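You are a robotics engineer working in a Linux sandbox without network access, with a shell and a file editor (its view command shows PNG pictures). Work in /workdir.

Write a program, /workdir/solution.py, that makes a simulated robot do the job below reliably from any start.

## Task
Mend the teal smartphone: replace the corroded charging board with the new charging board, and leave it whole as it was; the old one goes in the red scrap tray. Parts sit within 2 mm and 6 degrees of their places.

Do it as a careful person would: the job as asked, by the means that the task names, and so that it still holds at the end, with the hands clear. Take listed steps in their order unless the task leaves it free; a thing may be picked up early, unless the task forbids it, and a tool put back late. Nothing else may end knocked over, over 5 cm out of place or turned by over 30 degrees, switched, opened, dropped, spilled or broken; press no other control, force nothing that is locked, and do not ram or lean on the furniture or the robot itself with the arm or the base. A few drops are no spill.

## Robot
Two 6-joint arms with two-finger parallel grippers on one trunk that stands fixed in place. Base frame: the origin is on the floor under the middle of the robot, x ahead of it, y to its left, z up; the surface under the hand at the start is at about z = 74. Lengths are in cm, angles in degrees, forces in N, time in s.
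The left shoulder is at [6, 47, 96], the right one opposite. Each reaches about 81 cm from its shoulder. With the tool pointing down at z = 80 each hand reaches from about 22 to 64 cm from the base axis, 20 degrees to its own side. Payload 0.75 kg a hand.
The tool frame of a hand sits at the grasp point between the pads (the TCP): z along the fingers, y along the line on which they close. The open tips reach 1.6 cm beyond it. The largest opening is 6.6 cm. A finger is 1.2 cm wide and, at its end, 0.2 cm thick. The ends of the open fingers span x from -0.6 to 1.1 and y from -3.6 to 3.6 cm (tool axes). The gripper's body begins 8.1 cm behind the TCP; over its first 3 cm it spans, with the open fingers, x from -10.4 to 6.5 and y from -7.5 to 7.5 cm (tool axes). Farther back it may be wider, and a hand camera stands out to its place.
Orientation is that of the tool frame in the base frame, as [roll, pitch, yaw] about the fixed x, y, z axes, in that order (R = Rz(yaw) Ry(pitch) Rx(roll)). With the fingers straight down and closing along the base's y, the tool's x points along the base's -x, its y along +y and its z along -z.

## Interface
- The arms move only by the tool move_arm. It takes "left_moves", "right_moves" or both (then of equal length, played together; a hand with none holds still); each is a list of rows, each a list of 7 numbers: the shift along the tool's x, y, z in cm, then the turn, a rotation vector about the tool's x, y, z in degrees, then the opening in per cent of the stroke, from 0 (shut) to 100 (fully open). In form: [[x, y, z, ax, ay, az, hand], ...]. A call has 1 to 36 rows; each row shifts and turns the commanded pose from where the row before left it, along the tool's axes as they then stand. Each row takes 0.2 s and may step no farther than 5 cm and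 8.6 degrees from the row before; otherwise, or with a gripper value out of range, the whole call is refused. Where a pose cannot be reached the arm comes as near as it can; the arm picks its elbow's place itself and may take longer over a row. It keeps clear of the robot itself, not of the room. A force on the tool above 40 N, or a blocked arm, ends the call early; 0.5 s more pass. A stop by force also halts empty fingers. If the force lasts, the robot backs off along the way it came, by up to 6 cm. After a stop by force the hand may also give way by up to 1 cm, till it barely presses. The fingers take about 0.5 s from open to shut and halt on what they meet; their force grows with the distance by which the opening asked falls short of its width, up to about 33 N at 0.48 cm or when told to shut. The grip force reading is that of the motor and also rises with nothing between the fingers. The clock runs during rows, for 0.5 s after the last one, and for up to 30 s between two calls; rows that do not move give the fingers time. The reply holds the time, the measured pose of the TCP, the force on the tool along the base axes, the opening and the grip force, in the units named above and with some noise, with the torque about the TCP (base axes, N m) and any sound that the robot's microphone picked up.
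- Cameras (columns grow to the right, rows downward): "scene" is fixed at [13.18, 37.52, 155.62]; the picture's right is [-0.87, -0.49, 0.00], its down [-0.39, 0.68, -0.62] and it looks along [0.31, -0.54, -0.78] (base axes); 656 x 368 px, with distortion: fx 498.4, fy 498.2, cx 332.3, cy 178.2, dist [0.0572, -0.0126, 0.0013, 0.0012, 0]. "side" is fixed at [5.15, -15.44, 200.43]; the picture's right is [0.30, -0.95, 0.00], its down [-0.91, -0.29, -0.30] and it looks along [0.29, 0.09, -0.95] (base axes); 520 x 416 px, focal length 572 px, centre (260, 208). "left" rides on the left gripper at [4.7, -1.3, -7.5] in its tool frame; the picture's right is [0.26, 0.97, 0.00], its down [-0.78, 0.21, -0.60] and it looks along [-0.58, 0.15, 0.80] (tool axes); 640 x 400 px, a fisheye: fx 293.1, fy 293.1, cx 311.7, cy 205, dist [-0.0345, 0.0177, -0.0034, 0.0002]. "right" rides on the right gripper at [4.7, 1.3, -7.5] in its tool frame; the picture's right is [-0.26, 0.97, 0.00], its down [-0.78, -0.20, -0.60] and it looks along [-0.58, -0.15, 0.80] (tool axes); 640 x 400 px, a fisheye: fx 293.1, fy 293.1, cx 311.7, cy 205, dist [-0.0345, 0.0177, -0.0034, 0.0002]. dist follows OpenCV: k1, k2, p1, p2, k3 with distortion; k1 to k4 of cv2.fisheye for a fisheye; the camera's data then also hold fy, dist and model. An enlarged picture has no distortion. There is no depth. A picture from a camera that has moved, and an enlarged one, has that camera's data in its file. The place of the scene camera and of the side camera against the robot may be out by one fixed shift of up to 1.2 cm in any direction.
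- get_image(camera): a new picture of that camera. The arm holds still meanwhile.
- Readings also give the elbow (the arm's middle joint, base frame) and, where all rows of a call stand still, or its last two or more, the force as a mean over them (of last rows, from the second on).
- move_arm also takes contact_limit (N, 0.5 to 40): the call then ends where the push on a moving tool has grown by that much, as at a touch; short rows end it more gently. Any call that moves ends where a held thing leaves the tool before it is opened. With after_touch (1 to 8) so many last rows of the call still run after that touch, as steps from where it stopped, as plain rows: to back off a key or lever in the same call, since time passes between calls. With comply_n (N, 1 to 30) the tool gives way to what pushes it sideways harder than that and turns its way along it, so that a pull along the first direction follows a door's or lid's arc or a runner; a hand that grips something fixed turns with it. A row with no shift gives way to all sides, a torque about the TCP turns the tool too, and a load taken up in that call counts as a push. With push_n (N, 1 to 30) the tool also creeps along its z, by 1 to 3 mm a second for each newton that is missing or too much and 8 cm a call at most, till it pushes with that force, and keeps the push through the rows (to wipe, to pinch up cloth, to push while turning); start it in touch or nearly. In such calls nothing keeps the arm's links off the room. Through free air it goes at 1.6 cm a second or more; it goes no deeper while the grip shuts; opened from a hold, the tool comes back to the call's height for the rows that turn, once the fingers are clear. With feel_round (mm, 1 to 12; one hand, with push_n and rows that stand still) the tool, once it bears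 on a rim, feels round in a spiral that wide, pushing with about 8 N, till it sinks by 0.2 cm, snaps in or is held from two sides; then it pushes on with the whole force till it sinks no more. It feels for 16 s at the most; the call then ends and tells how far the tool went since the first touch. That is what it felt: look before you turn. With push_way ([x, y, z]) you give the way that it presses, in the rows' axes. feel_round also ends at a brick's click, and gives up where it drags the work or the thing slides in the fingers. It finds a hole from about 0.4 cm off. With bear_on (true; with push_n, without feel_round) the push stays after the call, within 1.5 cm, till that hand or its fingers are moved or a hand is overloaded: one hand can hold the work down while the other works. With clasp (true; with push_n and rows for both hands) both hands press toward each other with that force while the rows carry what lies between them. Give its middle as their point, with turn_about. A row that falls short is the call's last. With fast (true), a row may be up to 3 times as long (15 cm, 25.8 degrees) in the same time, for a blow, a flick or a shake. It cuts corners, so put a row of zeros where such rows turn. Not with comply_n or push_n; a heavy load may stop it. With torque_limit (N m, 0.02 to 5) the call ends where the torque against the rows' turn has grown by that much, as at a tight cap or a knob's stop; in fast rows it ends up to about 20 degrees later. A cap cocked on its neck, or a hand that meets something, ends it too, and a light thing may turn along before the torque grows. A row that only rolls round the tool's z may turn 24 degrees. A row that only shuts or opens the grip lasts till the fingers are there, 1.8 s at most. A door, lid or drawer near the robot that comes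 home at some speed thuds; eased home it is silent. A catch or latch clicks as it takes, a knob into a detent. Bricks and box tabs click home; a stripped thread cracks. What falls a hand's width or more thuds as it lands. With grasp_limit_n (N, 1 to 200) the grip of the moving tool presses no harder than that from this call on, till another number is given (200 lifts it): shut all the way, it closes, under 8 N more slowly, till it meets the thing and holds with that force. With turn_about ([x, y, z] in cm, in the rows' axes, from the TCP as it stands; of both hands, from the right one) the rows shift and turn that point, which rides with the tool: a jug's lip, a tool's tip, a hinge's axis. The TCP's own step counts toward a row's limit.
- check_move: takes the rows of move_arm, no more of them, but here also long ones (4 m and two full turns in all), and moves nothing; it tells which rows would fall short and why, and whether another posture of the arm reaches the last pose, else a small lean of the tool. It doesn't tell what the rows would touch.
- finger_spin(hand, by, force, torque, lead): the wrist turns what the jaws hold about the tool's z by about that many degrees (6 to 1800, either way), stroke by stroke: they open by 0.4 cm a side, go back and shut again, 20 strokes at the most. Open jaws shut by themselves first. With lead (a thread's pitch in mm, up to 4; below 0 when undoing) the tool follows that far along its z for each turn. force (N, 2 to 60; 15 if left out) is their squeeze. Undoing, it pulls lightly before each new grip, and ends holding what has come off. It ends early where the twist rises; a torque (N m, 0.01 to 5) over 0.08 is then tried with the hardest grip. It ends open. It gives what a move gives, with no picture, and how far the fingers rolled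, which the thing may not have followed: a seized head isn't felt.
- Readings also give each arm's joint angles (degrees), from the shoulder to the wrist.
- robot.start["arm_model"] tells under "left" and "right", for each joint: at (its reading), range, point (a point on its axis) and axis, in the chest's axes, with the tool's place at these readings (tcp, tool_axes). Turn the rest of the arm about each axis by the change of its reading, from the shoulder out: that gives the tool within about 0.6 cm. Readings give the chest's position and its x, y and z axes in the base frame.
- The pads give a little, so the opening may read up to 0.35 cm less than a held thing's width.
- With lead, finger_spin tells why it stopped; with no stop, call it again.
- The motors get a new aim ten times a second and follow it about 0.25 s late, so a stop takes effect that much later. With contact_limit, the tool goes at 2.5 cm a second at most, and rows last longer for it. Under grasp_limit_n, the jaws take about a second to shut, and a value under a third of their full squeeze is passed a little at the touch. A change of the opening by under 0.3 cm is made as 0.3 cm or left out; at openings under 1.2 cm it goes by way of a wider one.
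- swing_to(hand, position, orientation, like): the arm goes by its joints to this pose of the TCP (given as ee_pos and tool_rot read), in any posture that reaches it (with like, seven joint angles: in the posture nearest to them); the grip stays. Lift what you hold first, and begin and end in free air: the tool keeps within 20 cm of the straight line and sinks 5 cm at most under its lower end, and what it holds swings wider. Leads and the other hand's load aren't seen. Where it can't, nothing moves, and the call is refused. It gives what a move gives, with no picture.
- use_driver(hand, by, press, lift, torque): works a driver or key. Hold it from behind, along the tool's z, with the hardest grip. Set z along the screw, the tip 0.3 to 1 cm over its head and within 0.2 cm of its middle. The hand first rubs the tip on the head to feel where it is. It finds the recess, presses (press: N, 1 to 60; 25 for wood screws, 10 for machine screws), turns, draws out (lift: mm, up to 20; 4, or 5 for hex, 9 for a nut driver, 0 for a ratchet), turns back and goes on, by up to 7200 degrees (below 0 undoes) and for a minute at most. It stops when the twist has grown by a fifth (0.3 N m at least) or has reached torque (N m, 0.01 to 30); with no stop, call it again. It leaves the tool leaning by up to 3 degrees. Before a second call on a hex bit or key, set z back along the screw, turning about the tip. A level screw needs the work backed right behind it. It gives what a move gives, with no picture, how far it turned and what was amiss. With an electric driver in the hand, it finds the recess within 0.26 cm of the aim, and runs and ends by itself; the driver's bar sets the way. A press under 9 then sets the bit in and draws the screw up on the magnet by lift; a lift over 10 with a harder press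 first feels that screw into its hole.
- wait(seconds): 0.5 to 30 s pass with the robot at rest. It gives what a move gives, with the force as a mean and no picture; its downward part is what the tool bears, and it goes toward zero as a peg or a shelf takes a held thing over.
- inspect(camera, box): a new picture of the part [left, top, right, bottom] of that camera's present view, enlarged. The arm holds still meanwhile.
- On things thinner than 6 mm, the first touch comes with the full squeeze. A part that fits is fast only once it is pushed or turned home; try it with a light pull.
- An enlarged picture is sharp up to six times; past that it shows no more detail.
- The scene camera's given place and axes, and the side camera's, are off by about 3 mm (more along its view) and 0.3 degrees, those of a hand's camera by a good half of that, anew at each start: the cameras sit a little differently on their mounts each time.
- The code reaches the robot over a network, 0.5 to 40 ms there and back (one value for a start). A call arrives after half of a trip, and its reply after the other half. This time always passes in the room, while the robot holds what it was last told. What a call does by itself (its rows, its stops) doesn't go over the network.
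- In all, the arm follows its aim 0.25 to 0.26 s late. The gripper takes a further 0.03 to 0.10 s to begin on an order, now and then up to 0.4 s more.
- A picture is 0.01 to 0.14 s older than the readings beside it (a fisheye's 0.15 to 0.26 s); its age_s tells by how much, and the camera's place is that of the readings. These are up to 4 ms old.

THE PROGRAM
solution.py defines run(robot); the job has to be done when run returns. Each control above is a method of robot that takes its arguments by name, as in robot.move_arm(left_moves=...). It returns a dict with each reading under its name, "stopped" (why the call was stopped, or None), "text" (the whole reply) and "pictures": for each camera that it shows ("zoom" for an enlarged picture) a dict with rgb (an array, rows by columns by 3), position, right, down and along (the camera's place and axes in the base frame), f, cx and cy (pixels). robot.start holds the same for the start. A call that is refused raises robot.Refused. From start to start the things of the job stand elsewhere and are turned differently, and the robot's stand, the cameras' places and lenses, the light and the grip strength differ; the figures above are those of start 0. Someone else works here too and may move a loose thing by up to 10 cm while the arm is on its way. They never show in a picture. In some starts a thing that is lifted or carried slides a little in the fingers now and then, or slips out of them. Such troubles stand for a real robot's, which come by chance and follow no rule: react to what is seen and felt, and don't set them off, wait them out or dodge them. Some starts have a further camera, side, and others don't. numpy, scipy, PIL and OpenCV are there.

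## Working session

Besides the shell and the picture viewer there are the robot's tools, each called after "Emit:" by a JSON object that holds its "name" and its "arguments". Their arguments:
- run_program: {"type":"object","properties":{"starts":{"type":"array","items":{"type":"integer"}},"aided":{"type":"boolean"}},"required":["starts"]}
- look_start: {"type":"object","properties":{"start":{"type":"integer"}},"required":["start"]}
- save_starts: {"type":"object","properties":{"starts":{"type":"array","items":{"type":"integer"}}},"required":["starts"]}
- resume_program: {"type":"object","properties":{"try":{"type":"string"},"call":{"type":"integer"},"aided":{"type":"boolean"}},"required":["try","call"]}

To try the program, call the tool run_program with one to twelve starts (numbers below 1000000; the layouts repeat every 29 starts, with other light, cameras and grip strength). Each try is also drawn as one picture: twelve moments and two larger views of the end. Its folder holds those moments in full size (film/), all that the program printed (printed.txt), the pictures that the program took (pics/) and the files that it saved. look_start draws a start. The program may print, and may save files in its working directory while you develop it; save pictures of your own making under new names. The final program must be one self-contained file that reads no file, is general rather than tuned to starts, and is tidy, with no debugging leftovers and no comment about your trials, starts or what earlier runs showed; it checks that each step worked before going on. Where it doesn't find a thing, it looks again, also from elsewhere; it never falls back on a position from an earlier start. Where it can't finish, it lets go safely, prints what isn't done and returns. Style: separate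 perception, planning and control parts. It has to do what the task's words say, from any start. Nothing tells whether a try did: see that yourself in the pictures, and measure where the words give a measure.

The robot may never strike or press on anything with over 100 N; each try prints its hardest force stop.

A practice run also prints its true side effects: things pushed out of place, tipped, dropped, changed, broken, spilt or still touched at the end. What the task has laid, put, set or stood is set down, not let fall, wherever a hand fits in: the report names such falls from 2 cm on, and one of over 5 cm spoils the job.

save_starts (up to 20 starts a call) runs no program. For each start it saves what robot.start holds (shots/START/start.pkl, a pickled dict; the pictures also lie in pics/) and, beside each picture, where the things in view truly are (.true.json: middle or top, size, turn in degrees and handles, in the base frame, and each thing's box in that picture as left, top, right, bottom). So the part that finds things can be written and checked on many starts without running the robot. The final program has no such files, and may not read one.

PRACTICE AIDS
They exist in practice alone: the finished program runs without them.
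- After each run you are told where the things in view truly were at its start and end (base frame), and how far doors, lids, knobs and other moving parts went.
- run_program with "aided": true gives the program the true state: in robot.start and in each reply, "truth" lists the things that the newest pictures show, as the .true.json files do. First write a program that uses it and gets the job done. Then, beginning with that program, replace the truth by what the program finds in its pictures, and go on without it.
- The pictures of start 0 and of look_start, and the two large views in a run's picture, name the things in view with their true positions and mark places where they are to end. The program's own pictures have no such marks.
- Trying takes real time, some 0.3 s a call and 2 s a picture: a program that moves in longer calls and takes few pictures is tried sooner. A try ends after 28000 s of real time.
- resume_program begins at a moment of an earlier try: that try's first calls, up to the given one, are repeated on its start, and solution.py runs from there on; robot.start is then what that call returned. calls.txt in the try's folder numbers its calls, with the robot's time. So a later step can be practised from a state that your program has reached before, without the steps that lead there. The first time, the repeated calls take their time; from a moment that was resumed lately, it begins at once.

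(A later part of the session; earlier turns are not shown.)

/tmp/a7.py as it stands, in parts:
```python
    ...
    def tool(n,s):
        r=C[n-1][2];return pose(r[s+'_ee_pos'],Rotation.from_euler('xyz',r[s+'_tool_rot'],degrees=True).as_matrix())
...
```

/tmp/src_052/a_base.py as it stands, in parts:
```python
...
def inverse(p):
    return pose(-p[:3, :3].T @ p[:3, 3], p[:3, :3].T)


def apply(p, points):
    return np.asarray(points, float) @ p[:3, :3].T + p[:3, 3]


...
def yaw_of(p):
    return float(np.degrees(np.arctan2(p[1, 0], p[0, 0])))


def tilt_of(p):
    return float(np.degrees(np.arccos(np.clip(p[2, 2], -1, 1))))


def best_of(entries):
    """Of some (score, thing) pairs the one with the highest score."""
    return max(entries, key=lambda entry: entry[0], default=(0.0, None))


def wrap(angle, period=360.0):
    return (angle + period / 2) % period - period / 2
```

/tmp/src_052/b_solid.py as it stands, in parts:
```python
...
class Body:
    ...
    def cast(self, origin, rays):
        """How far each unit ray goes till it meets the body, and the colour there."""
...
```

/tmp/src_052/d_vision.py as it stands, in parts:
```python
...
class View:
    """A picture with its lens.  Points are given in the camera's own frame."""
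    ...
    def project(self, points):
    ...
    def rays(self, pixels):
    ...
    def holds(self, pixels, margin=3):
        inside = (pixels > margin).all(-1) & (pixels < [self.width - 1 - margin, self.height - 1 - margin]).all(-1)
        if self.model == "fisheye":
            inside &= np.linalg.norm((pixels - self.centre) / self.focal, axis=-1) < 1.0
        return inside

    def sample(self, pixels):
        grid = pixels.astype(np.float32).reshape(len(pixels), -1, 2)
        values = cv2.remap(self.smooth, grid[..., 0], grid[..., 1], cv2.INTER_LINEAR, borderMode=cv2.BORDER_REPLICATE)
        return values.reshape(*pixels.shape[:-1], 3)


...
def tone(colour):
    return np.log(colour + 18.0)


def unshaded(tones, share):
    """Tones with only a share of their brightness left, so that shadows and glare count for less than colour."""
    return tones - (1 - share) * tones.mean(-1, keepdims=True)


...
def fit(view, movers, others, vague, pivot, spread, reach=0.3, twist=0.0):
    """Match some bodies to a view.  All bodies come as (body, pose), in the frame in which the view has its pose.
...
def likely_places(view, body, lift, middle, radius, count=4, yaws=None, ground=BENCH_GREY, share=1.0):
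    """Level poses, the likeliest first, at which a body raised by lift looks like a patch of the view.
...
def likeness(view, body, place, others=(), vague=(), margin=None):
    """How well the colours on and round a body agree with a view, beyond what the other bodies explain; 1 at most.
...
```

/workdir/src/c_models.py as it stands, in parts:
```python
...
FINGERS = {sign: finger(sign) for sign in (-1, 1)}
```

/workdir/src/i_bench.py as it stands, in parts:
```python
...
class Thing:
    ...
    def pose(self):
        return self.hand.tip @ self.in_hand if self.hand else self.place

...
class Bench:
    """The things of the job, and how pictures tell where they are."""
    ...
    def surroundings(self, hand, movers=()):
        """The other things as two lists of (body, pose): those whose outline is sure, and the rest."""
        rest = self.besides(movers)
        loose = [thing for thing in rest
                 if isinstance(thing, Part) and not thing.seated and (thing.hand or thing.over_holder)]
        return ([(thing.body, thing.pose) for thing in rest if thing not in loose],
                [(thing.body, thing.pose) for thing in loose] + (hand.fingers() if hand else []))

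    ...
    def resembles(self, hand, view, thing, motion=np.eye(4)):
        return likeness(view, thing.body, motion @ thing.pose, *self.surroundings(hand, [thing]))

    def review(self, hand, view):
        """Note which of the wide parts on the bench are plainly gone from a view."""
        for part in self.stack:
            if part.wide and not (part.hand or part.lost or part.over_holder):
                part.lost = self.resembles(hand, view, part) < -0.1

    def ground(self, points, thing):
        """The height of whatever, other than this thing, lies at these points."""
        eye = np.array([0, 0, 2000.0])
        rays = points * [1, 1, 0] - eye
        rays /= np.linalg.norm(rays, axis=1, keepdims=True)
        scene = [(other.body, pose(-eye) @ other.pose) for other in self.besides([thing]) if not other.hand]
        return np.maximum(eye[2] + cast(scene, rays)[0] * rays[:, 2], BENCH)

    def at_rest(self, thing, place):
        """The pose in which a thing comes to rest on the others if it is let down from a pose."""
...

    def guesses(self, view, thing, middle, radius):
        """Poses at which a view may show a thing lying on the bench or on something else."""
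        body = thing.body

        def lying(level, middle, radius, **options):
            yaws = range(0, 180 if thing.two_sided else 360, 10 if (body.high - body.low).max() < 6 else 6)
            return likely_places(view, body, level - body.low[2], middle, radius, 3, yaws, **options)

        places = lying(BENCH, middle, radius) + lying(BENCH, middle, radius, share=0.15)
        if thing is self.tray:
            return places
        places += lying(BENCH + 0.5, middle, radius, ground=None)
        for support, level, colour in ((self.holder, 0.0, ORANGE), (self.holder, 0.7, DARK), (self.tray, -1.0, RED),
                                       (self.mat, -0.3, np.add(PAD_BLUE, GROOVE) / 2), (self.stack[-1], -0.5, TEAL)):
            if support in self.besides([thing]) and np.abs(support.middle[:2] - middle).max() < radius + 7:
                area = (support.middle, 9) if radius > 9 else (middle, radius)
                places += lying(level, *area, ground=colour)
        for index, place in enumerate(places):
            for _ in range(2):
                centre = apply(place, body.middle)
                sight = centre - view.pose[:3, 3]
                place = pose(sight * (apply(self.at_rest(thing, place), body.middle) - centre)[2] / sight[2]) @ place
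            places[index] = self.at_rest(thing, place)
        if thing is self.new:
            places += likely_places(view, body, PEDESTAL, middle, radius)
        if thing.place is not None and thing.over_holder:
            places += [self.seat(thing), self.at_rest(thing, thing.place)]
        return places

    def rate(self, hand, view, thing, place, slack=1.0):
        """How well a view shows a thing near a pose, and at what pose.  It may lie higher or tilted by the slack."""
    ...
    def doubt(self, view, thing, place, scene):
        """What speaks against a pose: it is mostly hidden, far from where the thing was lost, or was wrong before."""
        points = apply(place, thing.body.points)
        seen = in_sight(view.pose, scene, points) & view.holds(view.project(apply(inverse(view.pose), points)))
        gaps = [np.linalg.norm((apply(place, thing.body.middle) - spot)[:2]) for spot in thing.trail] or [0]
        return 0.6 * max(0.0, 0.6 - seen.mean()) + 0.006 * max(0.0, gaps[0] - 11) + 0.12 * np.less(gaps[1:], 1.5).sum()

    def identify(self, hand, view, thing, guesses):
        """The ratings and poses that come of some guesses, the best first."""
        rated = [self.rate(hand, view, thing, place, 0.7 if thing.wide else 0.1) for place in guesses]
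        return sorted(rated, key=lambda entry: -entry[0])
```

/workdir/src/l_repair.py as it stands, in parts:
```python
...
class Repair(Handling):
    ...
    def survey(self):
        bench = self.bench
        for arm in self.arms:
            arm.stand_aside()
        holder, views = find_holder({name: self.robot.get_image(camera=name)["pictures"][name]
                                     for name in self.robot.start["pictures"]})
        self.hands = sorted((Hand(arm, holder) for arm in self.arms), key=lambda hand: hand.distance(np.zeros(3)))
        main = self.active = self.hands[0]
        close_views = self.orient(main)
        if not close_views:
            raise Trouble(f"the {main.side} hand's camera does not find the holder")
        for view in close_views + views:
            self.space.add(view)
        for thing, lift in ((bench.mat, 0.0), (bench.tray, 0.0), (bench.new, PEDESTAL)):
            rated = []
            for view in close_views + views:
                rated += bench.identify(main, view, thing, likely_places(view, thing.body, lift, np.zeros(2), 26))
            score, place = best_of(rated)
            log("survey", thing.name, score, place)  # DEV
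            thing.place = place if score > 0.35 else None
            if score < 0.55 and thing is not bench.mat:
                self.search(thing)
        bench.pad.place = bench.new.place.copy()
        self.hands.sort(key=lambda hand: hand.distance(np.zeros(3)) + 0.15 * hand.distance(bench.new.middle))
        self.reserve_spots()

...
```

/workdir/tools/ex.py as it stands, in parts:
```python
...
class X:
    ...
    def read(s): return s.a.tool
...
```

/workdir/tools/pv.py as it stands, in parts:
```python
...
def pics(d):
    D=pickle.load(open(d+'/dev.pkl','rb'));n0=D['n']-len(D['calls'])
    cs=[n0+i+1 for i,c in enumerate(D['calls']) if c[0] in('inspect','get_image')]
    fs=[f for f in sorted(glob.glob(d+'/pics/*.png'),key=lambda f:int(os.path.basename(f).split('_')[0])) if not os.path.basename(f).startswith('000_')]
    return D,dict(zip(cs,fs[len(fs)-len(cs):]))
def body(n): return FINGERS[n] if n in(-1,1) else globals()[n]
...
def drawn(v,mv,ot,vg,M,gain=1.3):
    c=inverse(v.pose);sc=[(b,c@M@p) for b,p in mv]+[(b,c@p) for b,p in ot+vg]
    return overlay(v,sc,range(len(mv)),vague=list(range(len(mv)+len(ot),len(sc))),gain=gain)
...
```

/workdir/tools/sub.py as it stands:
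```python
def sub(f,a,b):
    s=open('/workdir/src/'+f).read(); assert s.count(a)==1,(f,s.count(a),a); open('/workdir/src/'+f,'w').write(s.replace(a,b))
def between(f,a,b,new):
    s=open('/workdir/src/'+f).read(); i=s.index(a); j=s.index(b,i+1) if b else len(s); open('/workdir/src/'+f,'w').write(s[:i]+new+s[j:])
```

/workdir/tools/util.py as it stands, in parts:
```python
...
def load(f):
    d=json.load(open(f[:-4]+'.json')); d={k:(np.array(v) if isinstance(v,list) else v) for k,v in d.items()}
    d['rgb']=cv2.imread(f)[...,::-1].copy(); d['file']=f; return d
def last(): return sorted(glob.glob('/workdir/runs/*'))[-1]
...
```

```bash
cd /workdir; cat > tools/cases.py <<'EOF'
"""cases.py : collects, for each drop, the first search views that hold the part -> /tmp/cases.pkl"""
import sys;args=sys.argv[1:];sys.argv=sys.argv[:1]
exec(open('/workdir/tools/pv.py').read())
import re
TN={'battery':'white battery','loudspeaker':'square loudspeaker','charging coil':'charging coil','link cable':'amber link cable','connector guard':'connector guard','corroded board':'corroded charging board','new board':'new charging board','back cover':'teal back cover'}
out=[]
for d in sorted(sum((glob.glob('/workdir/runs/'+a) for a in args),[])):
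    if not os.path.exists(d+'/dev.pkl'): continue
    txt=open(d+'/out.txt').read()
    ms=list(re.finditer(r'^(\d+) TROUBLE (?:INJECTED slip of the (.*)|.*left the tool.*)$',txt,re.M))
    if not ms: continue
    D,F=pics(d);n0=D['n']-len(D['calls'])
    for m in ms:
        n=int(m[1]);c=min((k for k in F if k>n and D['calls'][k-n0-1][0]=='get_image'),default=None)
        first=lambda c:next((f for f in D['fits'] if f['call']==c and f['twist']==6),None)
        f=first(c)
        if f is None: continue
        part=next(t for t in Bench().things if t.body is body(f['movers'][0][0]))
        if part.name not in TN: continue
        T=[t for i,(_,_,r) in enumerate(D['calls']) if n0+i+1<=c+6 for t in r.get('truth',[]) if t['name']==TN[part.name]][-1]
        tc=np.array(T['centre'])-D['origin'];close=[]
        for k in sorted(k for k in F if c<k<c+9):
            g=first(k)
            if D['calls'][k-n0-1][0]=='inspect' and g and g['movers'][0][0]==f['movers'][0][0]:
                sp=apply(g['movers'][0][1],part.body.middle)
                if np.linalg.norm((sp-tc)[:2])<1.8: close.append((F[k],g['pose'],g['movers'][0][1]))
        out.append(dict(run=d[-13:],call=n,part=part.name,centre=tc,yaw=T['yaw']+90,tilt=T['tilt'],wide=(F[c],f['pose']),close=close,others=f['others'],vague=f['vague']))
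pickle.dump(out,open('/tmp/cases.pkl','wb'));print(len(out),sum(bool(c['close']) for c in out))
EOF
python3 tools/cases.py '04[1-6]_start*' '05[23]_start*'
cat > tools/evs.py <<'EOF'
"""evs.py K/N [filter] : replays the search on the collected cases"""
import sys;args=sys.argv[1:];sys.argv=sys.argv[:1]
exec(open('/workdir/tools/pv.py').read())
import time
log=lambda *a:None
if os.environ.get('X'): exec(open(os.environ['X']).read())
class H:
    def __init__(s,f): s.f=f
    def fingers(s): return s.f
def setup(c):
    B=Bench();part=next(t for t in B.things if t.name==c['part']);L=[(body(n),p) for n,p in c['others']+c['vague'] if n!='?']
    for t in B.things:
        t.place=next((p for b,p in L if b is t.body),None);t.seated=t.place is not None and t is not B.holder and np.abs(t.place[:3,3]).max()<0.15
        t.lost=t.place is None and t in B.stack
    part.lost=True;return B,part,H([(b,p) for b,p in L if b in FINGERS.values()])
def V(f,p): v=View(load(f));v.pose=p;return v
def err(c,part,p): return apply(p,part.body.middle)-c['centre'],wrap(yaw_of(p)-c['yaw'],180),tilt_of(p)-c['tilt']
def good(c,part,p):
    e,y,t=err(c,part,p);return np.linalg.norm(e)<0.55 and abs(y)<8 and abs(t)<8
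if __name__=='__main__' and args:
  k,n=map(int,args[0].split('/'));C=[c for c in pickle.load(open('/tmp/cases.pkl','rb')) if c['tilt']<40 and (len(args)<2 or any(a in f"{c['run']}:{c['call']} {c['part']}" for a in args[1:]))]
  for c in C[k::n]:
    B,part,h=setup(c);v=V(*c['wide']);t0=time.time();B.review(h,v)
    mid=np.array(v.pose[:2,3])+[6,0];rs=B.identify(h,v,part,B.guesses(v,part,mid,15))
    near=[np.linalg.norm(err(c,part,p)[0][:2])<1.2 for s,p in rs]
    out=f"{c['run'][:3]}_{c['run'][-4:]}:{c['call']:<4}{part.name[-7:]:8}t{c['tilt']:<3} wide {max([s for (s,p),o in zip(rs,near) if o],default=0):.2f} false {max([s for (s,p),o in zip(rs,near) if not o],default=0):.2f} {time.time()-t0:.0f}s"
    if c['close']:
        t0=time.time();v=V(*c['close'][0][:2]);place=next((p for (s,p),o in zip(rs,near) if o),c['close'][0][2])
        s,p=B.close_up(h,v,part,place) if hasattr(B,'close_up') else best_of(B.rate(h,v,part,g) for g in [place,*B.guesses(v,part,apply(place,part.body.middle)[:2],1.5)])
        e,y,t=err(c,part,p);out+=f" | close {s:.2f} {e.round(1)+0} y{y:.0f} t{t:.0f} {time.time()-t0:.0f}s {'ok' if good(c,part,p) else 'BAD'}"
    print(out,flush=True)
EOF
cat > tools/ev2.sh <<'EOF'
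#!/bin/bash
# ev2.sh OUT [filters]
o=$1; shift; export OMP_NUM_THREADS=1 OPENBLAS_NUM_THREADS=1
python3 /workdir/tools/evs.py 0/2 "$@" > /tmp/ev_a.txt 2>&1 & python3 /workdir/tools/evs.py 1/2 "$@" > /tmp/ev_b.txt 2>&1; wait
sort /tmp/ev_a.txt /tmp/ev_b.txt > /tmp/ev_$o.txt
echo "cases $(wc -l < /tmp/ev_$o.txt) ok $(grep -c ' ok$' /tmp/ev_$o.txt) bad $(grep -c 'BAD$' /tmp/ev_$o.txt)"
EOF
chmod +x tools/ev2.sh; time tools/ev2.sh base; awk '{ if ($0 ~ /BAD/ || $0 !~ /close/ ) print; else { split($0,a,"close "); if (a[2]+0<0.62) print } }' /tmp/ev_base.txt
```

```text
100 86
cases 83 ok 70 bad 7
042_2015:92  r guard t0   wide 0.51 false 0.14 4s
046_2024:104 r guard t0   wide 0.49 false 0.11 4s
046_2024:185 battery t0   wide 0.00 false 0.22 4s
046_2024:236 k cable t0   wide 0.73 false 0.38 4s | close 0.34 [-0.1 -0.2  0.1] y1 t1 2s ok
046_2026:101 r guard t0   wide 0.68 false 0.19 4s
046_2027:337 speaker t0   wide 0.39 false 0.08 3s | close 0.53 [ 0.1 -0.1  0. ] y2 t0 0s ok
046_2033:424 d board t0   wide 0.00 false 0.54 8s
046_2034:89  r guard t0   wide 0.54 false 0.32 4s
052_2038:159 battery t17  wide 0.44 false 0.39 5s | close 0.50 [-0.1  0.  -0.1] y2 t-0 1s ok
053_2047:416 battery t23  wide 0.47 false 0.13 5s | close 0.48 [0. 0. 0.] y1 t1 2s ok
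053_2047:551 k cable t6   wide 0.37 false 0.00 6s | close 0.52 [0.  0.1 0.1] y0 t-1 2s ok
053_2048:397 battery t25  wide 0.44 false 0.31 5s | close 0.47 [-0.1 -0.1  0.3] y1 t-2 2s ok
053_2048:525 k cable t7   wide 0.31 false -0.03 7s | close 0.43 [-0.1 -0.1  0.2] y0 t-1 2s ok
053_2049:215 r guard t0   wide 0.53 false 0.23 4s | close 0.92 [-0.2 -0.1  0.5] y-10 t23 1s BAD
053_2049:347 battery t25  wide 0.46 false 0.39 5s | close 0.54 [-0.1 -0.1  0.3] y-0 t-1 3s ok
053_2049:691 d board t11  wide 0.43 false 0.03 9s | close 0.32 [ 0.1  0.  -0.2] y5 t-10 3s BAD
053_2050:107 ng coil t26  wide 0.54 false -0.01 3s | close 0.60 [-0.1  0.1  0.1] y1 t-5 2s ok
053_2050:326 battery t25  wide 0.54 false 0.01 4s | close 0.51 [0.1 0.  0.2] y0 t-21 2s BAD
053_2050:547 d board t22  wide 0.32 false 0.12 8s | close 0.36 [0.  0.  0.1] y1 t-1 2s ok
053_2051:308 battery t25  wide 0.50 false 0.14 5s | close 0.60 [0. 0. 0.] y-0 t0 3s ok
053_2052:393 battery t5   wide 0.53 false 0.27 5s | close 0.54 [-0.1 -0.1  0.1] y-1 t-1 1s ok
053_2052:508 k cable t0   wide 0.19 false -0.12 5s | close 0.57 [0.  0.1 0. ] y-0 t1 2s ok
053_2053:166 ng coil t19  wide 0.30 false 0.00 3s | close 0.29 [0.  0.  0.1] y1 t-0 2s ok
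053_2053:35  k cover t26  wide 0.56 false 0.26 4s | close 0.71 [-0.3  0.   0.9] y0 t-7 3s BAD
053_2053:734 battery t16  wide 0.52 false 0.36 4s | close 0.50 [-0.3 -0.1  1.1] y0 t14 1s BAD
053_2053:917 k cable t7   wide 0.60 false 0.07 5s | close 0.69 [0.  0.  0.7] y1 t5 2s BAD
053_2054:161 r guard t0   wide 0.16 false 0.10 3s | close 0.90 [-0.2  0.   0.3] y-4 t15 1s BAD
053_2054:293 battery t17  wide 0.36 false 0.15 4s | close 0.47 [-0.1 -0.2  0.2] y0 t-0 1s ok
real	4m41.034s
user	8m50.096s
sys	0m1.646s
```

```bash
cd /workdir; cat > tools/why.py <<'EOF'
import sys;keys=sys.argv[1:];sys.argv=sys.argv[:1]
exec(open('/workdir/tools/evs.py').read())
ims=[]
for key in keys:
    c=next(c for c in pickle.load(open('/tmp/cases.pkl','rb')) if key in f"{c['run']}:{c['call']}")
    B,part,h=setup(c);B.review(h,V(*c['wide']));v=V(*c['close'][0][:2]);place=c['close'][0][2]
    s,p=B.close_up(h,v,part,place) if hasattr(B,'close_up') else best_of(B.rate(h,v,part,g) for g in [place,*B.guesses(v,part,apply(place,part.body.middle)[:2],1.5)])
    ot,vg=B.surroundings(h,[part]);r=fit(v,[(part.body,p)],ot,vg,p,[.01]*6,0.1)
    print(key,round(s,2),'like',round(likeness(v,part.body,p,ot,vg),2),'sup',round(r.support,2),r.count,'doubt',round(B.doubt(v,part,p,ot+vg),2),err(c,part,p))
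    a=cv2.resize(drawn(v,[(part.body,p)],ot,vg,np.eye(4)),(400,400))
    u=np.stack(np.meshgrid(np.linspace(0,v.width,400),np.linspace(0,v.height,400)),-1).reshape(-1,2);cam=inverse(v.pose)
    b=cast([(x,cam@q) for x,q in [(part.body,p)]+ot+vg],v.rays(u))[1].reshape(400,400,3)[...,::-1]
    ims.append(np.concatenate([a,(255*(b/255.)**(1/1.3)).astype(np.uint8)],0))
cv2.imwrite('/workdir/view/a.png',np.concatenate(ims,1))
EOF
python3 tools/why.py 2024:236 2053:166 2050:547 2047:416
```

```text
2024:236 0.34 like 0.34 sup 0.75 182 doubt 0.0 (array([-0.102, -0.166,  0.077]), 1.356088495747116, 0.6725544724453435)
2053:166 0.29 like 0.41 sup 0.46 314 doubt 0.0 (array([ 0.023, -0.034,  0.052]), 0.8696930348928049, -0.015425630640745425)
2050:547 0.36 like 0.38 sup 0.61 322 doubt 0.0 (array([-0.038,  0.01 ,  0.065]), 1.4677963738260473, -0.8656989960164587)
2047:416 0.48 like 0.48 sup 0.98 187 doubt 0.0 (array([ 0.009, -0.043, -0.007]), 0.8285344861026545, 0.5131514392104677)
```

View /workdir/view/a.png

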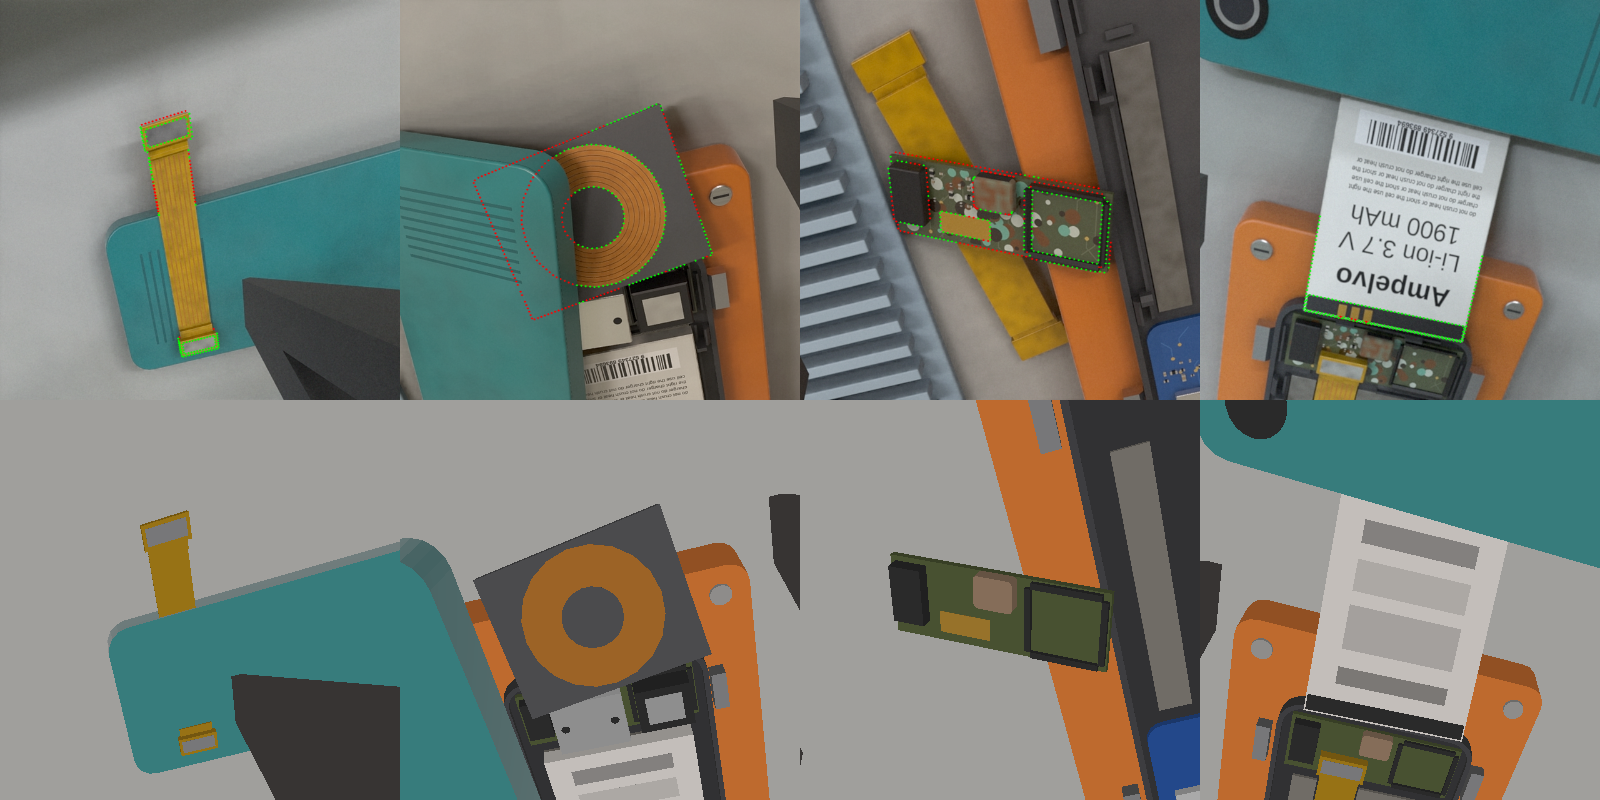

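```bash
cd /workdir; cat > tools/closes.py <<'EOF'
"""closes.py : all close views of searches with the truth -> /tmp/closes.pkl"""
import sys;args=sys.argv[1:];sys.argv=sys.argv[:1]
exec(open('/workdir/tools/pv.py').read())
import re
TN={'battery':'white battery','loudspeaker':'square loudspeaker','charging coil':'charging coil','link cable':'amber link cable','connector guard':'connector guard','corroded board':'corroded charging board','new board':'new charging board','back cover':'teal back cover'}
out=[]
for d in sorted(sum((glob.glob('/workdir/runs/'+a) for a in args),[])):
    if not os.path.exists(d+'/dev.pkl'): continue
    txt=open(d+'/out.txt').read();ms=list(re.finditer(r'^(\d+) search ([a-z ]+) \[',txt,re.M))
    if not ms: continue
    D,F=pics(d);n0=D['n']-len(D['calls']);seen=[]
    if D['origin'] is None: continue
    for m in ms:
        k,name=int(m[1]),m[2]
        g=next((f for f in D['fits'] if f['call']==k and f['twist']==6),None)
        if name not in TN or g is None or k not in F: continue
        Ts=[t for i,(_,_,r) in enumerate(D['calls']) if n0+i+1<=k for t in r.get('truth',[]) if t['name']==TN[name]]
        if not Ts: continue
        T=Ts[-1];part=next(t for t in Bench().things if t.name==name);tc=np.array(T['centre'])-D['origin'];sp=apply(g['movers'][0][1],part.body.middle)
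        if sum(n==name and np.linalg.norm(sp-s)<1.2 and np.linalg.norm(tc-t)<1 for n,s,t in seen)>=2: continue
        seen.append((name,sp,tc));w=max(c for c in F if c<k and D['calls'][c-n0-1][0]=='get_image');wf=next((f for f in D['fits'] if f['call']==w and f['twist']==6),g)
        out.append(dict(run=d[-13:],call=k,part=name,centre=tc,yaw=T['yaw']+90,tilt=T['tilt'],wide=(F[w],wf['pose']),close=[(F[k],g['pose'],g['movers'][0][1])],others=g['others'],vague=g['vague'],near=np.linalg.norm((sp-tc)[:2])<2))
pickle.dump(out,open('/tmp/closes.pkl','wb'));print(len(out),sum(c['near'] for c in out),sum(c['near'] and c['tilt']>40 for c in out))
EOF
python3 tools/closes.py '04[1-6]_start*' '05[23]_start*'
```

```text
541 156 28
```

```bash
cd /workdir; cp -r src /tmp/src_053; cat > /tmp/p1.py <<'EOF'
exec(open('/workdir/tools/sub.py').read())
between('i_bench.py','    def review(self','    def ground(self','''    def sight(self, hand, views, thing, level=0.0):
        """The best rating and pose, in any of some views, of a thing that stands level."""
        return best_of(self.rate(hand, view, thing, place, 0.7 if thing.wide else 0.1) for view in views
                       for place in likely_places(view, thing.body, level, np.zeros(2), 26))

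    def review(self, hand, view):
        """Note which of the wide parts on the bench are plainly gone from a view, and just where the mat lies."""
        for part in self.stack:
            if part.wide and not (part.hand or part.lost or part.over_holder):
                part.lost = self.resembles(hand, view, part) < -0.1
        score, place = self.sight(hand, [view], self.mat)
        if score > 0.6:
            self.mat.place = place

''')
sub('i_bench.py','''        for index, place in enumerate(places):
            for _ in range(2):
                centre = apply(place, body.middle)
                sight = centre - view.pose[:3, 3]
                place = pose(sight * (apply(self.at_rest(thing, place), body.middle) - centre)[2] / sight[2]) @ place
            places[index] = self.at_rest(thing, place)
''','''        rests = [self.at_rest(thing, self.behind(view, thing, self.behind(view, thing, place))) for place in places]
        places = rests + [place for place, rest in zip(places, rests) if tilt_of(rest) > 8]
''')
sub('i_bench.py','''    def guesses(self''','''    def behind(self, view, thing, place):
        """A pose shifted along the line of sight to the height at which a thing would come to rest from it."""
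        centre = apply(place, thing.body.middle)
        sight = centre - view.pose[:3, 3]
        return pose(sight * (apply(self.at_rest(thing, place), thing.body.middle) - centre)[2] / sight[2]) @ place

    def guesses(self''')
sub('l_repair.py','''            rated = []
            for view in close_views + views:
                rated += bench.identify(main, view, thing, likely_places(view, thing.body, lift, np.zeros(2), 26))
            score, place = best_of(rated)
''','''            score, place = bench.sight(main, close_views + views, thing, lift)
''')
EOF
python3 /tmp/p1.py
cat > tools/cand.py <<'EOF'
"""cand.py K/N : fits all guesses in the close views -> /tmp/cand_K.pkl"""
import sys;a0=sys.argv[1:];sys.argv=sys.argv[:1]
exec(open('/workdir/tools/evs.py').read())
k,n=map(int,a0[0].split('/'));out=[];mats={}
_fit=fit;last=[]
def fit(*a,**k): r=_fit(*a,**k);last.append(r);return r
for i,c in list(enumerate(pickle.load(open('/tmp/closes.pkl','rb'))))[k::n]:
    B,part,h=setup(c)
    if abs(c['close'][0][2][1,3]+10)<9: B.review(h,V(*c['wide']))
    v=V(*c['close'][0][:2]);place=c['close'][0][2];R=[]
    for g in [place,*B.guesses(v,part,apply(place,part.body.middle)[:2],1.5)]:
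        s,p=B.rate(h,v,part,g);r=last[-1]
        if not any(np.abs(p-q).max()<0.03 for _,q,_,_ in R): R.append((s,p,r.support,r.count))
    out.append((i,B.mat.place,R))
pickle.dump(out,open(f'/tmp/cand_{k}.pkl','wb'))
EOF
export OMP_NUM_THREADS=1 OPENBLAS_NUM_THREADS=1; time (python3 tools/cand.py 0/2 & python3 tools/cand.py 1/2; wait)
```

```text
real	7m10.257s
user	14m2.640s
sys	0m2.349s
```

```bash
cd /workdir; cat > tools/lk.py <<'EOF'
import sys;a0=sys.argv[1:];sys.argv=sys.argv[:1]
exec(open('/workdir/tools/evs.py').read())
k=int(a0[0]);C=pickle.load(open('/tmp/closes.pkl','rb'));out=[]
def lk(view,body,place,others,vague,margin,sigmas):
    x, y = (np.linspace(body.low[k] - margin, body.high[k] + margin, 70) for k in (0, 1))
    camera = inverse(view.pose)
    grid = np.stack([*np.meshgrid(x, y), np.full((70, 70), body.high[2])], -1).reshape(-1, 3)
    pixels = view.project(apply(camera @ place, grid))
    scene, rays = [(b, camera @ p) for b, p in [(body, place), *others, *vague]], view.rays(pixels)
    _, colours, which = cast(scene, rays)
    seen = view.holds(pixels) & (which <= len(others))
    if (seen & (which == 0)).sum() < 400: return np.zeros(len(sigmas))
    T=[tone(view.sample(pixels)),tone(colours),tone(cast(scene[1:], rays)[1])];res=[]
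    for s in sigmas:
        def bl(t):
            if not s: return t[seen]
            g=lambda a:cv2.GaussianBlur(a.reshape(70,70,-1).astype(np.float32),(0,0),s).reshape(4900,-1)
            return (g(t*seen[:,None])/(g(seen*1.0)+1e-6))[seen]
        shown,drawn,bare=map(bl,T)
        def agreement(tones, share):
            a, b = unshaded(tones - tones.mean(0), share), unshaded(shown - shown.mean(0), share)
            return max(float(2 * (a * b).sum() / ((a ** 2).sum() + (b ** 2).sum())), 0.0)
        res.append(max((agreement(drawn, share) - agreement(bare, share)) / (1 - 0.7 * agreement(bare, share)) for share in (0.5, 0.15)))
    return np.array(res)
for i,mat,R in pickle.load(open(f'/tmp/cand_{k}.pkl','rb')):
    c=C[i];B,part,h=setup(c);B.mat.place=mat;v=V(*c['close'][0][:2]);ot,vg=B.surroundings(h,[part]);b=part.body;rows=[]
    R=sorted(R,key=lambda r:-r[0])
    for j,(s,p,sup,cnt) in enumerate(R):
        if j>7 and not good(c,part,p): continue
        L=np.max([lk(v,b,p,ot,vg,m,(0,1,2,3)) for m in [max(0.3, 0.2 * (b.high - b.low)[:2].min())] + [-0.12] * b.faint],0)
        rest=B.at_rest(part,p);fl=(apply(p,b.middle)-apply(rest,b.middle))[2];dt=np.degrees(np.arccos(np.clip(p[:3,2]@rest[:3,2],-1,1)))
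        rows.append(dict(s=s,L=L,sup=sup,cnt=cnt,doubt=B.doubt(v,part,p,ot+vg),good=good(c,part,p),err=err(c,part,p),fl=fl,dt=dt,tilt=tilt_of(p)))
    out.append((i,rows))
pickle.dump(out,open(f'/tmp/lk_{k}.pkl','wb'))
EOF
export OMP_NUM_THREADS=1 OPENBLAS_NUM_THREADS=1; time (python3 tools/lk.py 0 & python3 tools/lk.py 1; wait)
cat > /tmp/an.py <<'EOF'
import pickle,numpy as np
np.set_printoptions(precision=2,suppress=True,linewidth=200)
C=pickle.load(open('/tmp/closes.pkl','rb'));R=dict(pickle.load(open('/tmp/lk_0.pkl','rb'))+pickle.load(open('/tmp/lk_1.pkl','rb')))
def ev(name,f,show=0):
    T=[];Fs=[];bad=[];fl=[]
    for i,rows in R.items():
        c=C[i];b=max(rows,key=f);s=f(b);key=f"{c['run'][:3]}_{c['run'][-4:]}:{c['call']} {c['part'][-7:]}"
        if np.linalg.norm(b['err'][0][:2])>2.5 and not c['near']: Fs.append((s,key))
        elif c['tilt']>40: fl.append((s,key))
        elif c['near']:
            if b['good']: T.append((s,key))
            else: bad.append((s,key,any(r['good'] for r in rows),b['err'][0],round(b['err'][1]),round(b['err'][2]),c['tilt']))
    t=np.array([s for s,_ in T]);g=np.array([s for s,_ in Fs])
    print(name.ljust(28),'good',len(T),'bad',len(bad),'avail',sum(b[2] for b in bad),'true pct 2/10/25/50',np.percentile(t,[2,10,25,50]),'false 90/97/99/100',np.percentile(g,[90,97,99,100]),'overlap',round(float((t[:,None]<g[None]).mean()*1000),1))
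    if show:
        print(' low true',[(round(s,2),k) for s,k in sorted(T)[:8]]);print(' high false',[(round(s,2),k) for s,k in sorted(Fs)[::-1][:10]])
        for b in bad: print('  ',round(b[0],2),*b[1:])
if __name__=='__main__':
  for j in range(4):
    ev(f'blur {j}',lambda r:r['L'][j]*min(1,r['sup']/0.65)-r['doubt'])
    ev(f'blur {j} sup/.8',lambda r:r['L'][j]*min(1,r['sup']/0.8)-r['doubt'])
    ev(f'blur {j} sqrt(L) sup',lambda r:max(r['L'][j],0)**.5*r['sup']-r['doubt'])
    ev(f'blur {j} sqrt(L sup)',lambda r:(max(r['L'][j],0)*r['sup'])**.5-r['doubt'])
EOF
python3 /tmp/an.py
```

```text
blur 0                       good 110 bad 18 avail 9 true pct 2/10/25/50 [0.3  0.43 0.57 0.72] false 90/97/99/100 [0.42 0.54 0.58 0.67] overlap 24.9
blur 0 sup/.8                good 113 bad 15 avail 6 true pct 2/10/25/50 [0.25 0.39 0.54 0.66] false 90/97/99/100 [0.38 0.48 0.55 0.61] overlap 22.8
blur 0 sqrt(L) sup           good 118 bad 10 avail 1 true pct 2/10/25/50 [0.31 0.45 0.58 0.66] false 90/97/99/100 [0.43 0.61 0.64 0.72] overlap 32.2
blur 0 sqrt(L sup)           good 115 bad 13 avail 4 true pct 2/10/25/50 [0.45 0.56 0.67 0.74] false 90/97/99/100 [0.55 0.66 0.67 0.75] overlap 23.6
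blur 1                       good 111 bad 17 avail 8 true pct 2/10/25/50 [0.29 0.47 0.61 0.76] false 90/97/99/100 [0.45 0.59 0.61 0.73] overlap 27.1
blur 1 sup/.8                good 113 bad 15 avail 6 true pct 2/10/25/50 [0.25 0.41 0.57 0.71] false 90/97/99/100 [0.41 0.49 0.59 0.62] overlap 24.5
blur 1 sqrt(L) sup           good 118 bad 10 avail 1 true pct 2/10/25/50 [0.31 0.46 0.59 0.68] false 90/97/99/100 [0.44 0.59 0.65 0.71] overlap 32.1
blur 1 sqrt(L sup)           good 115 bad 13 avail 4 true pct 2/10/25/50 [0.45 0.58 0.69 0.77] false 90/97/99/100 [0.56 0.66 0.7  0.75] overlap 24.3
blur 2                       good 111 bad 17 avail 8 true pct 2/10/25/50 [0.27 0.46 0.61 0.77] false 90/97/99/100 [0.49 0.61 0.63 0.76] overlap 34.1
blur 2 sup/.8                good 113 bad 15 avail 6 true pct 2/10/25/50 [0.23 0.42 0.58 0.72] false 90/97/99/100 [0.42 0.51 0.61 0.63] overlap 29.5
blur 2 sqrt(L) sup           good 117 bad 11 avail 2 true pct 2/10/25/50 [0.31 0.46 0.59 0.68] false 90/97/99/100 [0.45 0.58 0.65 0.72] overlap 33.8
blur 2 sqrt(L sup)           good 114 bad 14 avail 5 true pct 2/10/25/50 [0.43 0.58 0.69 0.78] false 90/97/99/100 [0.58 0.66 0.7  0.75] overlap 28.2
blur 3                       good 111 bad 17 avail 8 true pct 2/10/25/50 [0.26 0.46 0.59 0.78] false 90/97/99/100 [0.52 0.62 0.66 0.77] overlap 42.6
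blur 3 sup/.8                good 112 bad 16 avail 7 true pct 2/10/25/50 [0.22 0.4  0.56 0.72] false 90/97/99/100 [0.44 0.54 0.61 0.64] overlap 35.2
blur 3 sqrt(L) sup           good 115 bad 13 avail 4 true pct 2/10/25/50 [0.3  0.46 0.59 0.68] false 90/97/99/100 [0.47 0.59 0.68 0.73] overlap 36.8
blur 3 sqrt(L sup)           good 113 bad 15 avail 6 true pct 2/10/25/50 [0.42 0.58 0.69 0.77] false 90/97/99/100 [0.59 0.67 0.71 0.76] overlap 34.1
real	1m20.976s
user	2m39.174s
sys	0m0.436s
```

```bash
cd /workdir; cat > /tmp/an2.py <<'EOF'
exec(open('/tmp/an.py').read().split("if __name__")[0])
ev('blur 1 sup/.8',lambda r:r['L'][1]*min(1,r['sup']/0.8)-r['doubt'],1)
ev('blur 1 L sup',lambda r:r['L'][1]*r['sup']-r['doubt'])
for a in (0.05,0.1,0.2,0.3):
  for b in (0,0.003,0.006):
    ev(f'b1 .8 float {a} {b}',lambda r:r['L'][1]*min(1,r['sup']/0.8)-r['doubt']-a*max(0,abs(r['fl'])-0.25)-b*max(0,r['dt']-6))
ev('blur 1 sqrt',lambda r:max(r['L'][1],0)**.7*r['sup']-r['doubt'],1)
EOF
python3 /tmp/an2.py
```

```text
blur 1 sup/.8                good 113 bad 15 avail 6 true pct 2/10/25/50 [0.25 0.41 0.57 0.71] false 90/97/99/100 [0.41 0.49 0.59 0.62] overlap 24.5
 low true [(np.float64(0.23), '053_2053:182 ng coil'), (np.float64(0.23), '053_2053:173 ng coil'), (np.float64(0.23), '053_2053:175 ng coil'), (np.float64(0.29), '046_2024:243 k cable'), (np.float64(0.31), '053_2050:554 d board'), (np.float64(0.34), '053_2050:559 d board'), (np.float64(0.35), '053_2047:563 k cable'), (np.float64(0.35), '053_2051:320 battery')]
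 high false [(np.float64(0.62), '053_2053:873 battery'), (np.float64(0.61), '053_2053:792 battery'), (np.float64(0.61), '052_2038:170 battery'), (np.float64(0.6), '046_2033:286 d board'), (np.float64(0.59), '046_2033:440 d board'), (np.float64(0.59), '046_2033:307 d board'), (np.float64(0.59), '052_2038:166 battery'), (np.float64(0.56), '046_2033:302 d board'), (np.float64(0.52), '053_2047:482 battery'), (np.float64(0.5), '053_2047:480 battery')]
   0.45 046_2023:830 r guard True [0.28 0.37 0.56] -41 24 0
   0.61 046_2034:170 r guard False [ 0.22  0.28 -1.07] 1 0 0
   0.71 053_2049:233 r guard True [-0.2  -0.09  0.47] -9 20 0
   0.3 053_2049:698 d board False [ 0.07 -0.03 -0.15] 4 -10 11
   0.61 053_2053:750 battery False [-0.32 -0.22  1.13] 6 8 16
   0.94 053_2054:179 r guard True [-0.18 -0.13  0.19] -4 20 0
   0.48 046_2023:779 r guard True [0.33 0.35 0.56] -41 24 0
   0.6 046_2034:278 r guard False [ 0.24  0.37 -1.07] 1 0 0
   0.79 053_2049:222 r guard True [-0.16 -0.15  0.45] -8 18 0
   0.28 053_2049:703 d board False [ 0.12  0.01 -0.19] 6 -10 11
   0.35 053_2049:730 d board False [ 0.    0.01 -0.15] 2 -10 11
   0.37 053_2049:787 d board False [ 0.01  0.03 -0.12] 2 -10 11
   0.62 053_2053:42 k cover False [-0.29 -0.04  0.93] 0 -7 26
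   0.53 053_2053:741 battery False [-0.34 -0.11  1.1 ] 1 12 16
   0.93 053_2054:168 r guard True [-0.16 -0.05  0.26] -4 15 0
blur 1 L sup                 good 115 bad 13 avail 4 true pct 2/10/25/50 [0.2  0.33 0.48 0.59] false 90/97/99/100 [0.33 0.43 0.49 0.56] overlap 24.5
b1 .8 float 0.05 0           good 113 bad 15 avail 6 true pct 2/10/25/50 [0.22 0.41 0.57 0.69] false 90/97/99/100 [0.4  0.49 0.59 0.62] overlap 25.7
b1 .8 float 0.05 0.003       good 113 bad 15 avail 6 true pct 2/10/25/50 [0.29 0.44 0.58 0.7 ] false 90/97/99/100 [0.39 0.49 0.57 0.62] overlap 26.8
b1 .8 float 0.05 0.006       good 110 bad 18 avail 9 true pct 2/10/25/50 [0.34 0.45 0.56 0.71] false 90/97/99/100 [0.39 0.49 0.57 0.62] overlap 17.5
b1 .8 float 0.1 0            good 112 bad 16 avail 7 true pct 2/10/25/50 [0.29 0.44 0.58 0.7 ] false 90/97/99/100 [0.4  0.49 0.57 0.62] overlap 24.4
b1 .8 float 0.1 0.003        good 110 bad 18 avail 9 true pct 2/10/25/50 [0.34 0.46 0.56 0.71] false 90/97/99/100 [0.39 0.49 0.57 0.62] overlap 17.0
b1 .8 float 0.1 0.006        good 110 bad 18 avail 9 true pct 2/10/25/50 [0.34 0.45 0.56 0.71] false 90/97/99/100 [0.39 0.49 0.56 0.62] overlap 17.5
b1 .8 float 0.2 0            good 109 bad 19 avail 10 true pct 2/10/25/50 [0.34 0.46 0.57 0.71] false 90/97/99/100 [0.39 0.48 0.57 0.62] overlap 16.5
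b1 .8 float 0.2 0.003        good 110 bad 18 avail 9 true pct 2/10/25/50 [0.34 0.45 0.56 0.71] false 90/97/99/100 [0.39 0.48 0.57 0.62] overlap 17.4
b1 .8 float 0.2 0.006        good 110 bad 18 avail 9 true pct 2/10/25/50 [0.34 0.4  0.56 0.71] false 90/97/99/100 [0.39 0.48 0.56 0.62] overlap 18.6
b1 .8 float 0.3 0            good 107 bad 21 avail 12 true pct 2/10/25/50 [0.34 0.45 0.57 0.72] false 90/97/99/100 [0.39 0.48 0.57 0.62] overlap 16.4
b1 .8 float 0.3 0.003        good 108 bad 20 avail 11 true pct 2/10/25/50 [0.34 0.45 0.56 0.72] false 90/97/99/100 [0.39 0.47 0.57 0.62] overlap 16.8
b1 .8 float 0.3 0.006        good 108 bad 20 avail 11 true pct 2/10/25/50 [0.34 0.43 0.57 0.71] false 90/97/99/100 [0.39 0.47 0.56 0.62] overlap 17.3
blur 1 sqrt                  good 117 bad 11 avail 2 true pct 2/10/25/50 [0.27 0.4  0.54 0.64] false 90/97/99/100 [0.39 0.52 0.57 0.65] overlap 28.3
 low true [(np.float64(0.24), '053_2053:182 ng coil'), (np.float64(0.24), '053_2053:173 ng coil'), (np.float64(0.24), '053_2053:175 ng coil'), (np.float64(0.32), '053_2047:563 k cable'), (np.float64(0.32), '053_2050:554 d board'), (np.float64(0.33), '046_2024:243 k cable'), (np.float64(0.34), '053_2050:559 d board'), (np.float64(0.35), '053_2051:320 battery')]
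 high false [(np.float64(0.65), '052_2038:170 battery'), (np.float64(0.64), '053_2053:873 battery'), (np.float64(0.6), '052_2038:166 battery'), (np.float64(0.57), '046_2033:286 d board'), (np.float64(0.57), '053_2053:792 battery'), (np.float64(0.56), '053_2050:343 battery'), (np.float64(0.55), '053_2047:471 battery'), (np.float64(0.55), '053_2047:473 battery'), (np.float64(0.55), '053_2049:440 battery'), (np.float64(0.55), '046_2027:445 battery')]
   0.52 046_2034:170 r guard False [ 0.22  0.28 -1.07] 1 0 0
   0.3 053_2049:698 d board False [ 0.07 -0.03 -0.15] 4 -10 11
   0.66 053_2053:750 battery False [-0.32 -0.22  1.13] 6 8 16
   0.51 046_2034:278 r guard False [ 0.24  0.37 -1.07] 1 0 0
   0.65 053_2049:222 r guard True [-0.16 -0.15  0.45] -8 18 0
   0.3 053_2049:703 d board False [ 0.12  0.01 -0.19] 6 -10 11
   0.35 053_2049:730 d board False [ 0.    0.01 -0.15] 2 -10 11
   0.36 053_2049:787 d board False [ 0.01  0.03 -0.12] 2 -10 11
   0.52 053_2053:42 k cover False [-0.29 -0.04  0.93] 0 -7 26
   0.64 053_2053:741 battery False [-0.34 -0.11  1.1 ] 1 12 16
   0.95 053_2054:168 r guard True [-0.16 -0.05  0.26] -4 15 0
```

```bash
cd /workdir; cat > /tmp/an2.py <<'EOF'
exec(open('/tmp/an.py').read().split("if __name__")[0])
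for i,rows in R.items():
    c=C[i]
    for r in rows: r['small']=c['part'] in('connector guard','loudspeaker')
for t in (0.002,0.004,0.008):
    ev(f'b1 .8 tilt {t}',lambda r:r['L'][1]*min(1,r['sup']/0.8)-r['doubt']-t*r['tilt']*r['small'])
    ev(f'b1 .7pow tilt {t}',lambda r:max(r['L'][1],0)**.7*r['sup']-r['doubt']-t*r['tilt']*r['small'])
for key in('2049:222','2054:168','2054:179','2023:830','2034:170'):
    i=next(i for i,c in enumerate(C) if key in f"{c['run']}:{c['call']}");print(key)
    for r in R[i][:6]: print('  ',r['L'][1].round(2),round(r['sup'],2),r['cnt'],round(r['doubt'],2),r['err'][0],round(r['err'][1]),round(r['err'][2]),'fl',round(r['fl'],2),round(r['dt']))
EOF
python3 /tmp/an2.py; sed -i "s#'/tmp/cases.pkl','rb')) if key#os.environ.get('CS','/tmp/cases.pkl'),'rb')) if key#" tools/why.py; CS=/tmp/closes.pkl python3 tools/why.py 2053:873 2038:170 2033:286 2047:482 >/dev/null
```

```text
b1 .8 tilt 0.002             good 115 bad 13 avail 4 true pct 2/10/25/50 [0.25 0.41 0.57 0.71] false 90/97/99/100 [0.41 0.49 0.59 0.62] overlap 23.9
b1 .7pow tilt 0.002          good 118 bad 10 avail 1 true pct 2/10/25/50 [0.27 0.4  0.54 0.64] false 90/97/99/100 [0.39 0.52 0.57 0.65] overlap 28.0
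b1 .8 tilt 0.004             good 116 bad 12 avail 3 true pct 2/10/25/50 [0.25 0.39 0.57 0.71] false 90/97/99/100 [0.41 0.49 0.59 0.62] overlap 24.9
b1 .7pow tilt 0.004          good 119 bad 9 avail 0 true pct 2/10/25/50 [0.27 0.4  0.54 0.64] false 90/97/99/100 [0.39 0.52 0.57 0.65] overlap 27.9
b1 .8 tilt 0.008             good 115 bad 13 avail 4 true pct 2/10/25/50 [0.25 0.39 0.57 0.71] false 90/97/99/100 [0.41 0.49 0.59 0.62] overlap 24.9
b1 .7pow tilt 0.008          good 119 bad 9 avail 0 true pct 2/10/25/50 [0.27 0.4  0.53 0.62] false 90/97/99/100 [0.39 0.52 0.57 0.65] overlap 28.1
2049:222
   0.93 0.68 50 0.0 [-0.16 -0.15  0.45] -8 18 fl -0.09 4
   0.88 0.49 53 0.0 [-0.21 -0.08  0.55] -8 18 fl 0.03 12
   0.5 0.98 41 0.0 [ 0.05 -0.16  0.02] 1 0 fl -0.47 22
   0.48 1.0 40 0.0 [-0.06 -0.12  0.29] 0 0 fl -0.22 27
   0.63 0.41 58 0.0 [-0.61  0.05  0.48] -41 0 fl -0.05 29
   0.46 0.5 40 0.0 [ 0.01  1.23 -0.  ] -3 0 fl -0.0 0
2054:168
   0.93 1.0 40 0.0 [-0.16 -0.05  0.26] -4 15 fl 0.12 19
   0.91 1.0 40 0.0 [ 0.06  0.03 -0.2 ] 0 0 fl 0.01 0
   0.91 1.0 40 0.0 [-0.    0.   -0.04] 0 1 fl 0.17 1
   0.25 0.6 40 0.0 [ 0.1   1.43 -0.24] 4 8 fl -0.03 8
   0.22 0.6 40 0.0 [0.01 1.38 0.08] 3 0 fl 0.29 0
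   0.35 0.28 40 0.0 [ 0.57 -0.59 -0.27] -36 6 fl -0.03 3
2054:179
   0.94 0.95 40 0.0 [-0.18 -0.13  0.19] -4 20 fl -0.0 10
   0.92 1.0 40 0.0 [ 0.05 -0.05 -0.26] 0 0 fl -0.05 0
   0.91 1.0 40 0.0 [-0.02 -0.08 -0.07] 0 1 fl 0.14 1
   0.48 0.5 40 0.0 [ 0.75  0.52 -0.3 ] 84 6 fl -0.04 0
   0.33 0.3 40 0.0 [ 0.53 -0.68 -0.27] -36 6 fl -0.03 3
   0.32 0.1 40 0.0 [ 1.47  0.01 -0.4 ] -36 0 fl -0.01 0
2023:830
   0.28 1.0 40 0.0 [0.   0.06 0.01] 0 0 fl -0.5 27
   0.12 0.62 40 0.0 [0.26 0.5  0.01] 43 0 fl -0.49 27
   0.62 0.57 40 0.0 [0.28 0.37 0.56] -41 24 fl 0.11 5
   0.58 0.5 40 0.0 [0.44 0.21 0.  ] -38 0 fl -0.44 29
   0.54 0.5 40 0.0 [0.56 0.2  0.  ] -48 0 fl 0.0 0
   0.33 0.2 40 0.0 [0.7  0.73 0.01] 0 0 fl -0.47 23
2034:170
   0.81 0.6 40 0.0 [ 0.22  0.28 -1.07] 1 0 fl 0.03 0
   0.28 0.42 40 0.0 [-0.79  0.63 -1.13] -59 0 fl -0.03 0
   0.33 0.28 40 0.0 [ 0.42  1.07 -1.11] 41 0 fl -0.01 0
   0.36 0.23 40 0.0 [ 0.27  1.1  -1.12] 52 0 fl -0.02 0
   0.37 0.2 40 0.0 [ 0.34  1.14 -1.12] 52 0 fl -0.02 0
   0.3 0.23 40 0.0 [ 1.09  0.06 -1.1 ] -28 0 fl -0.0 0
```

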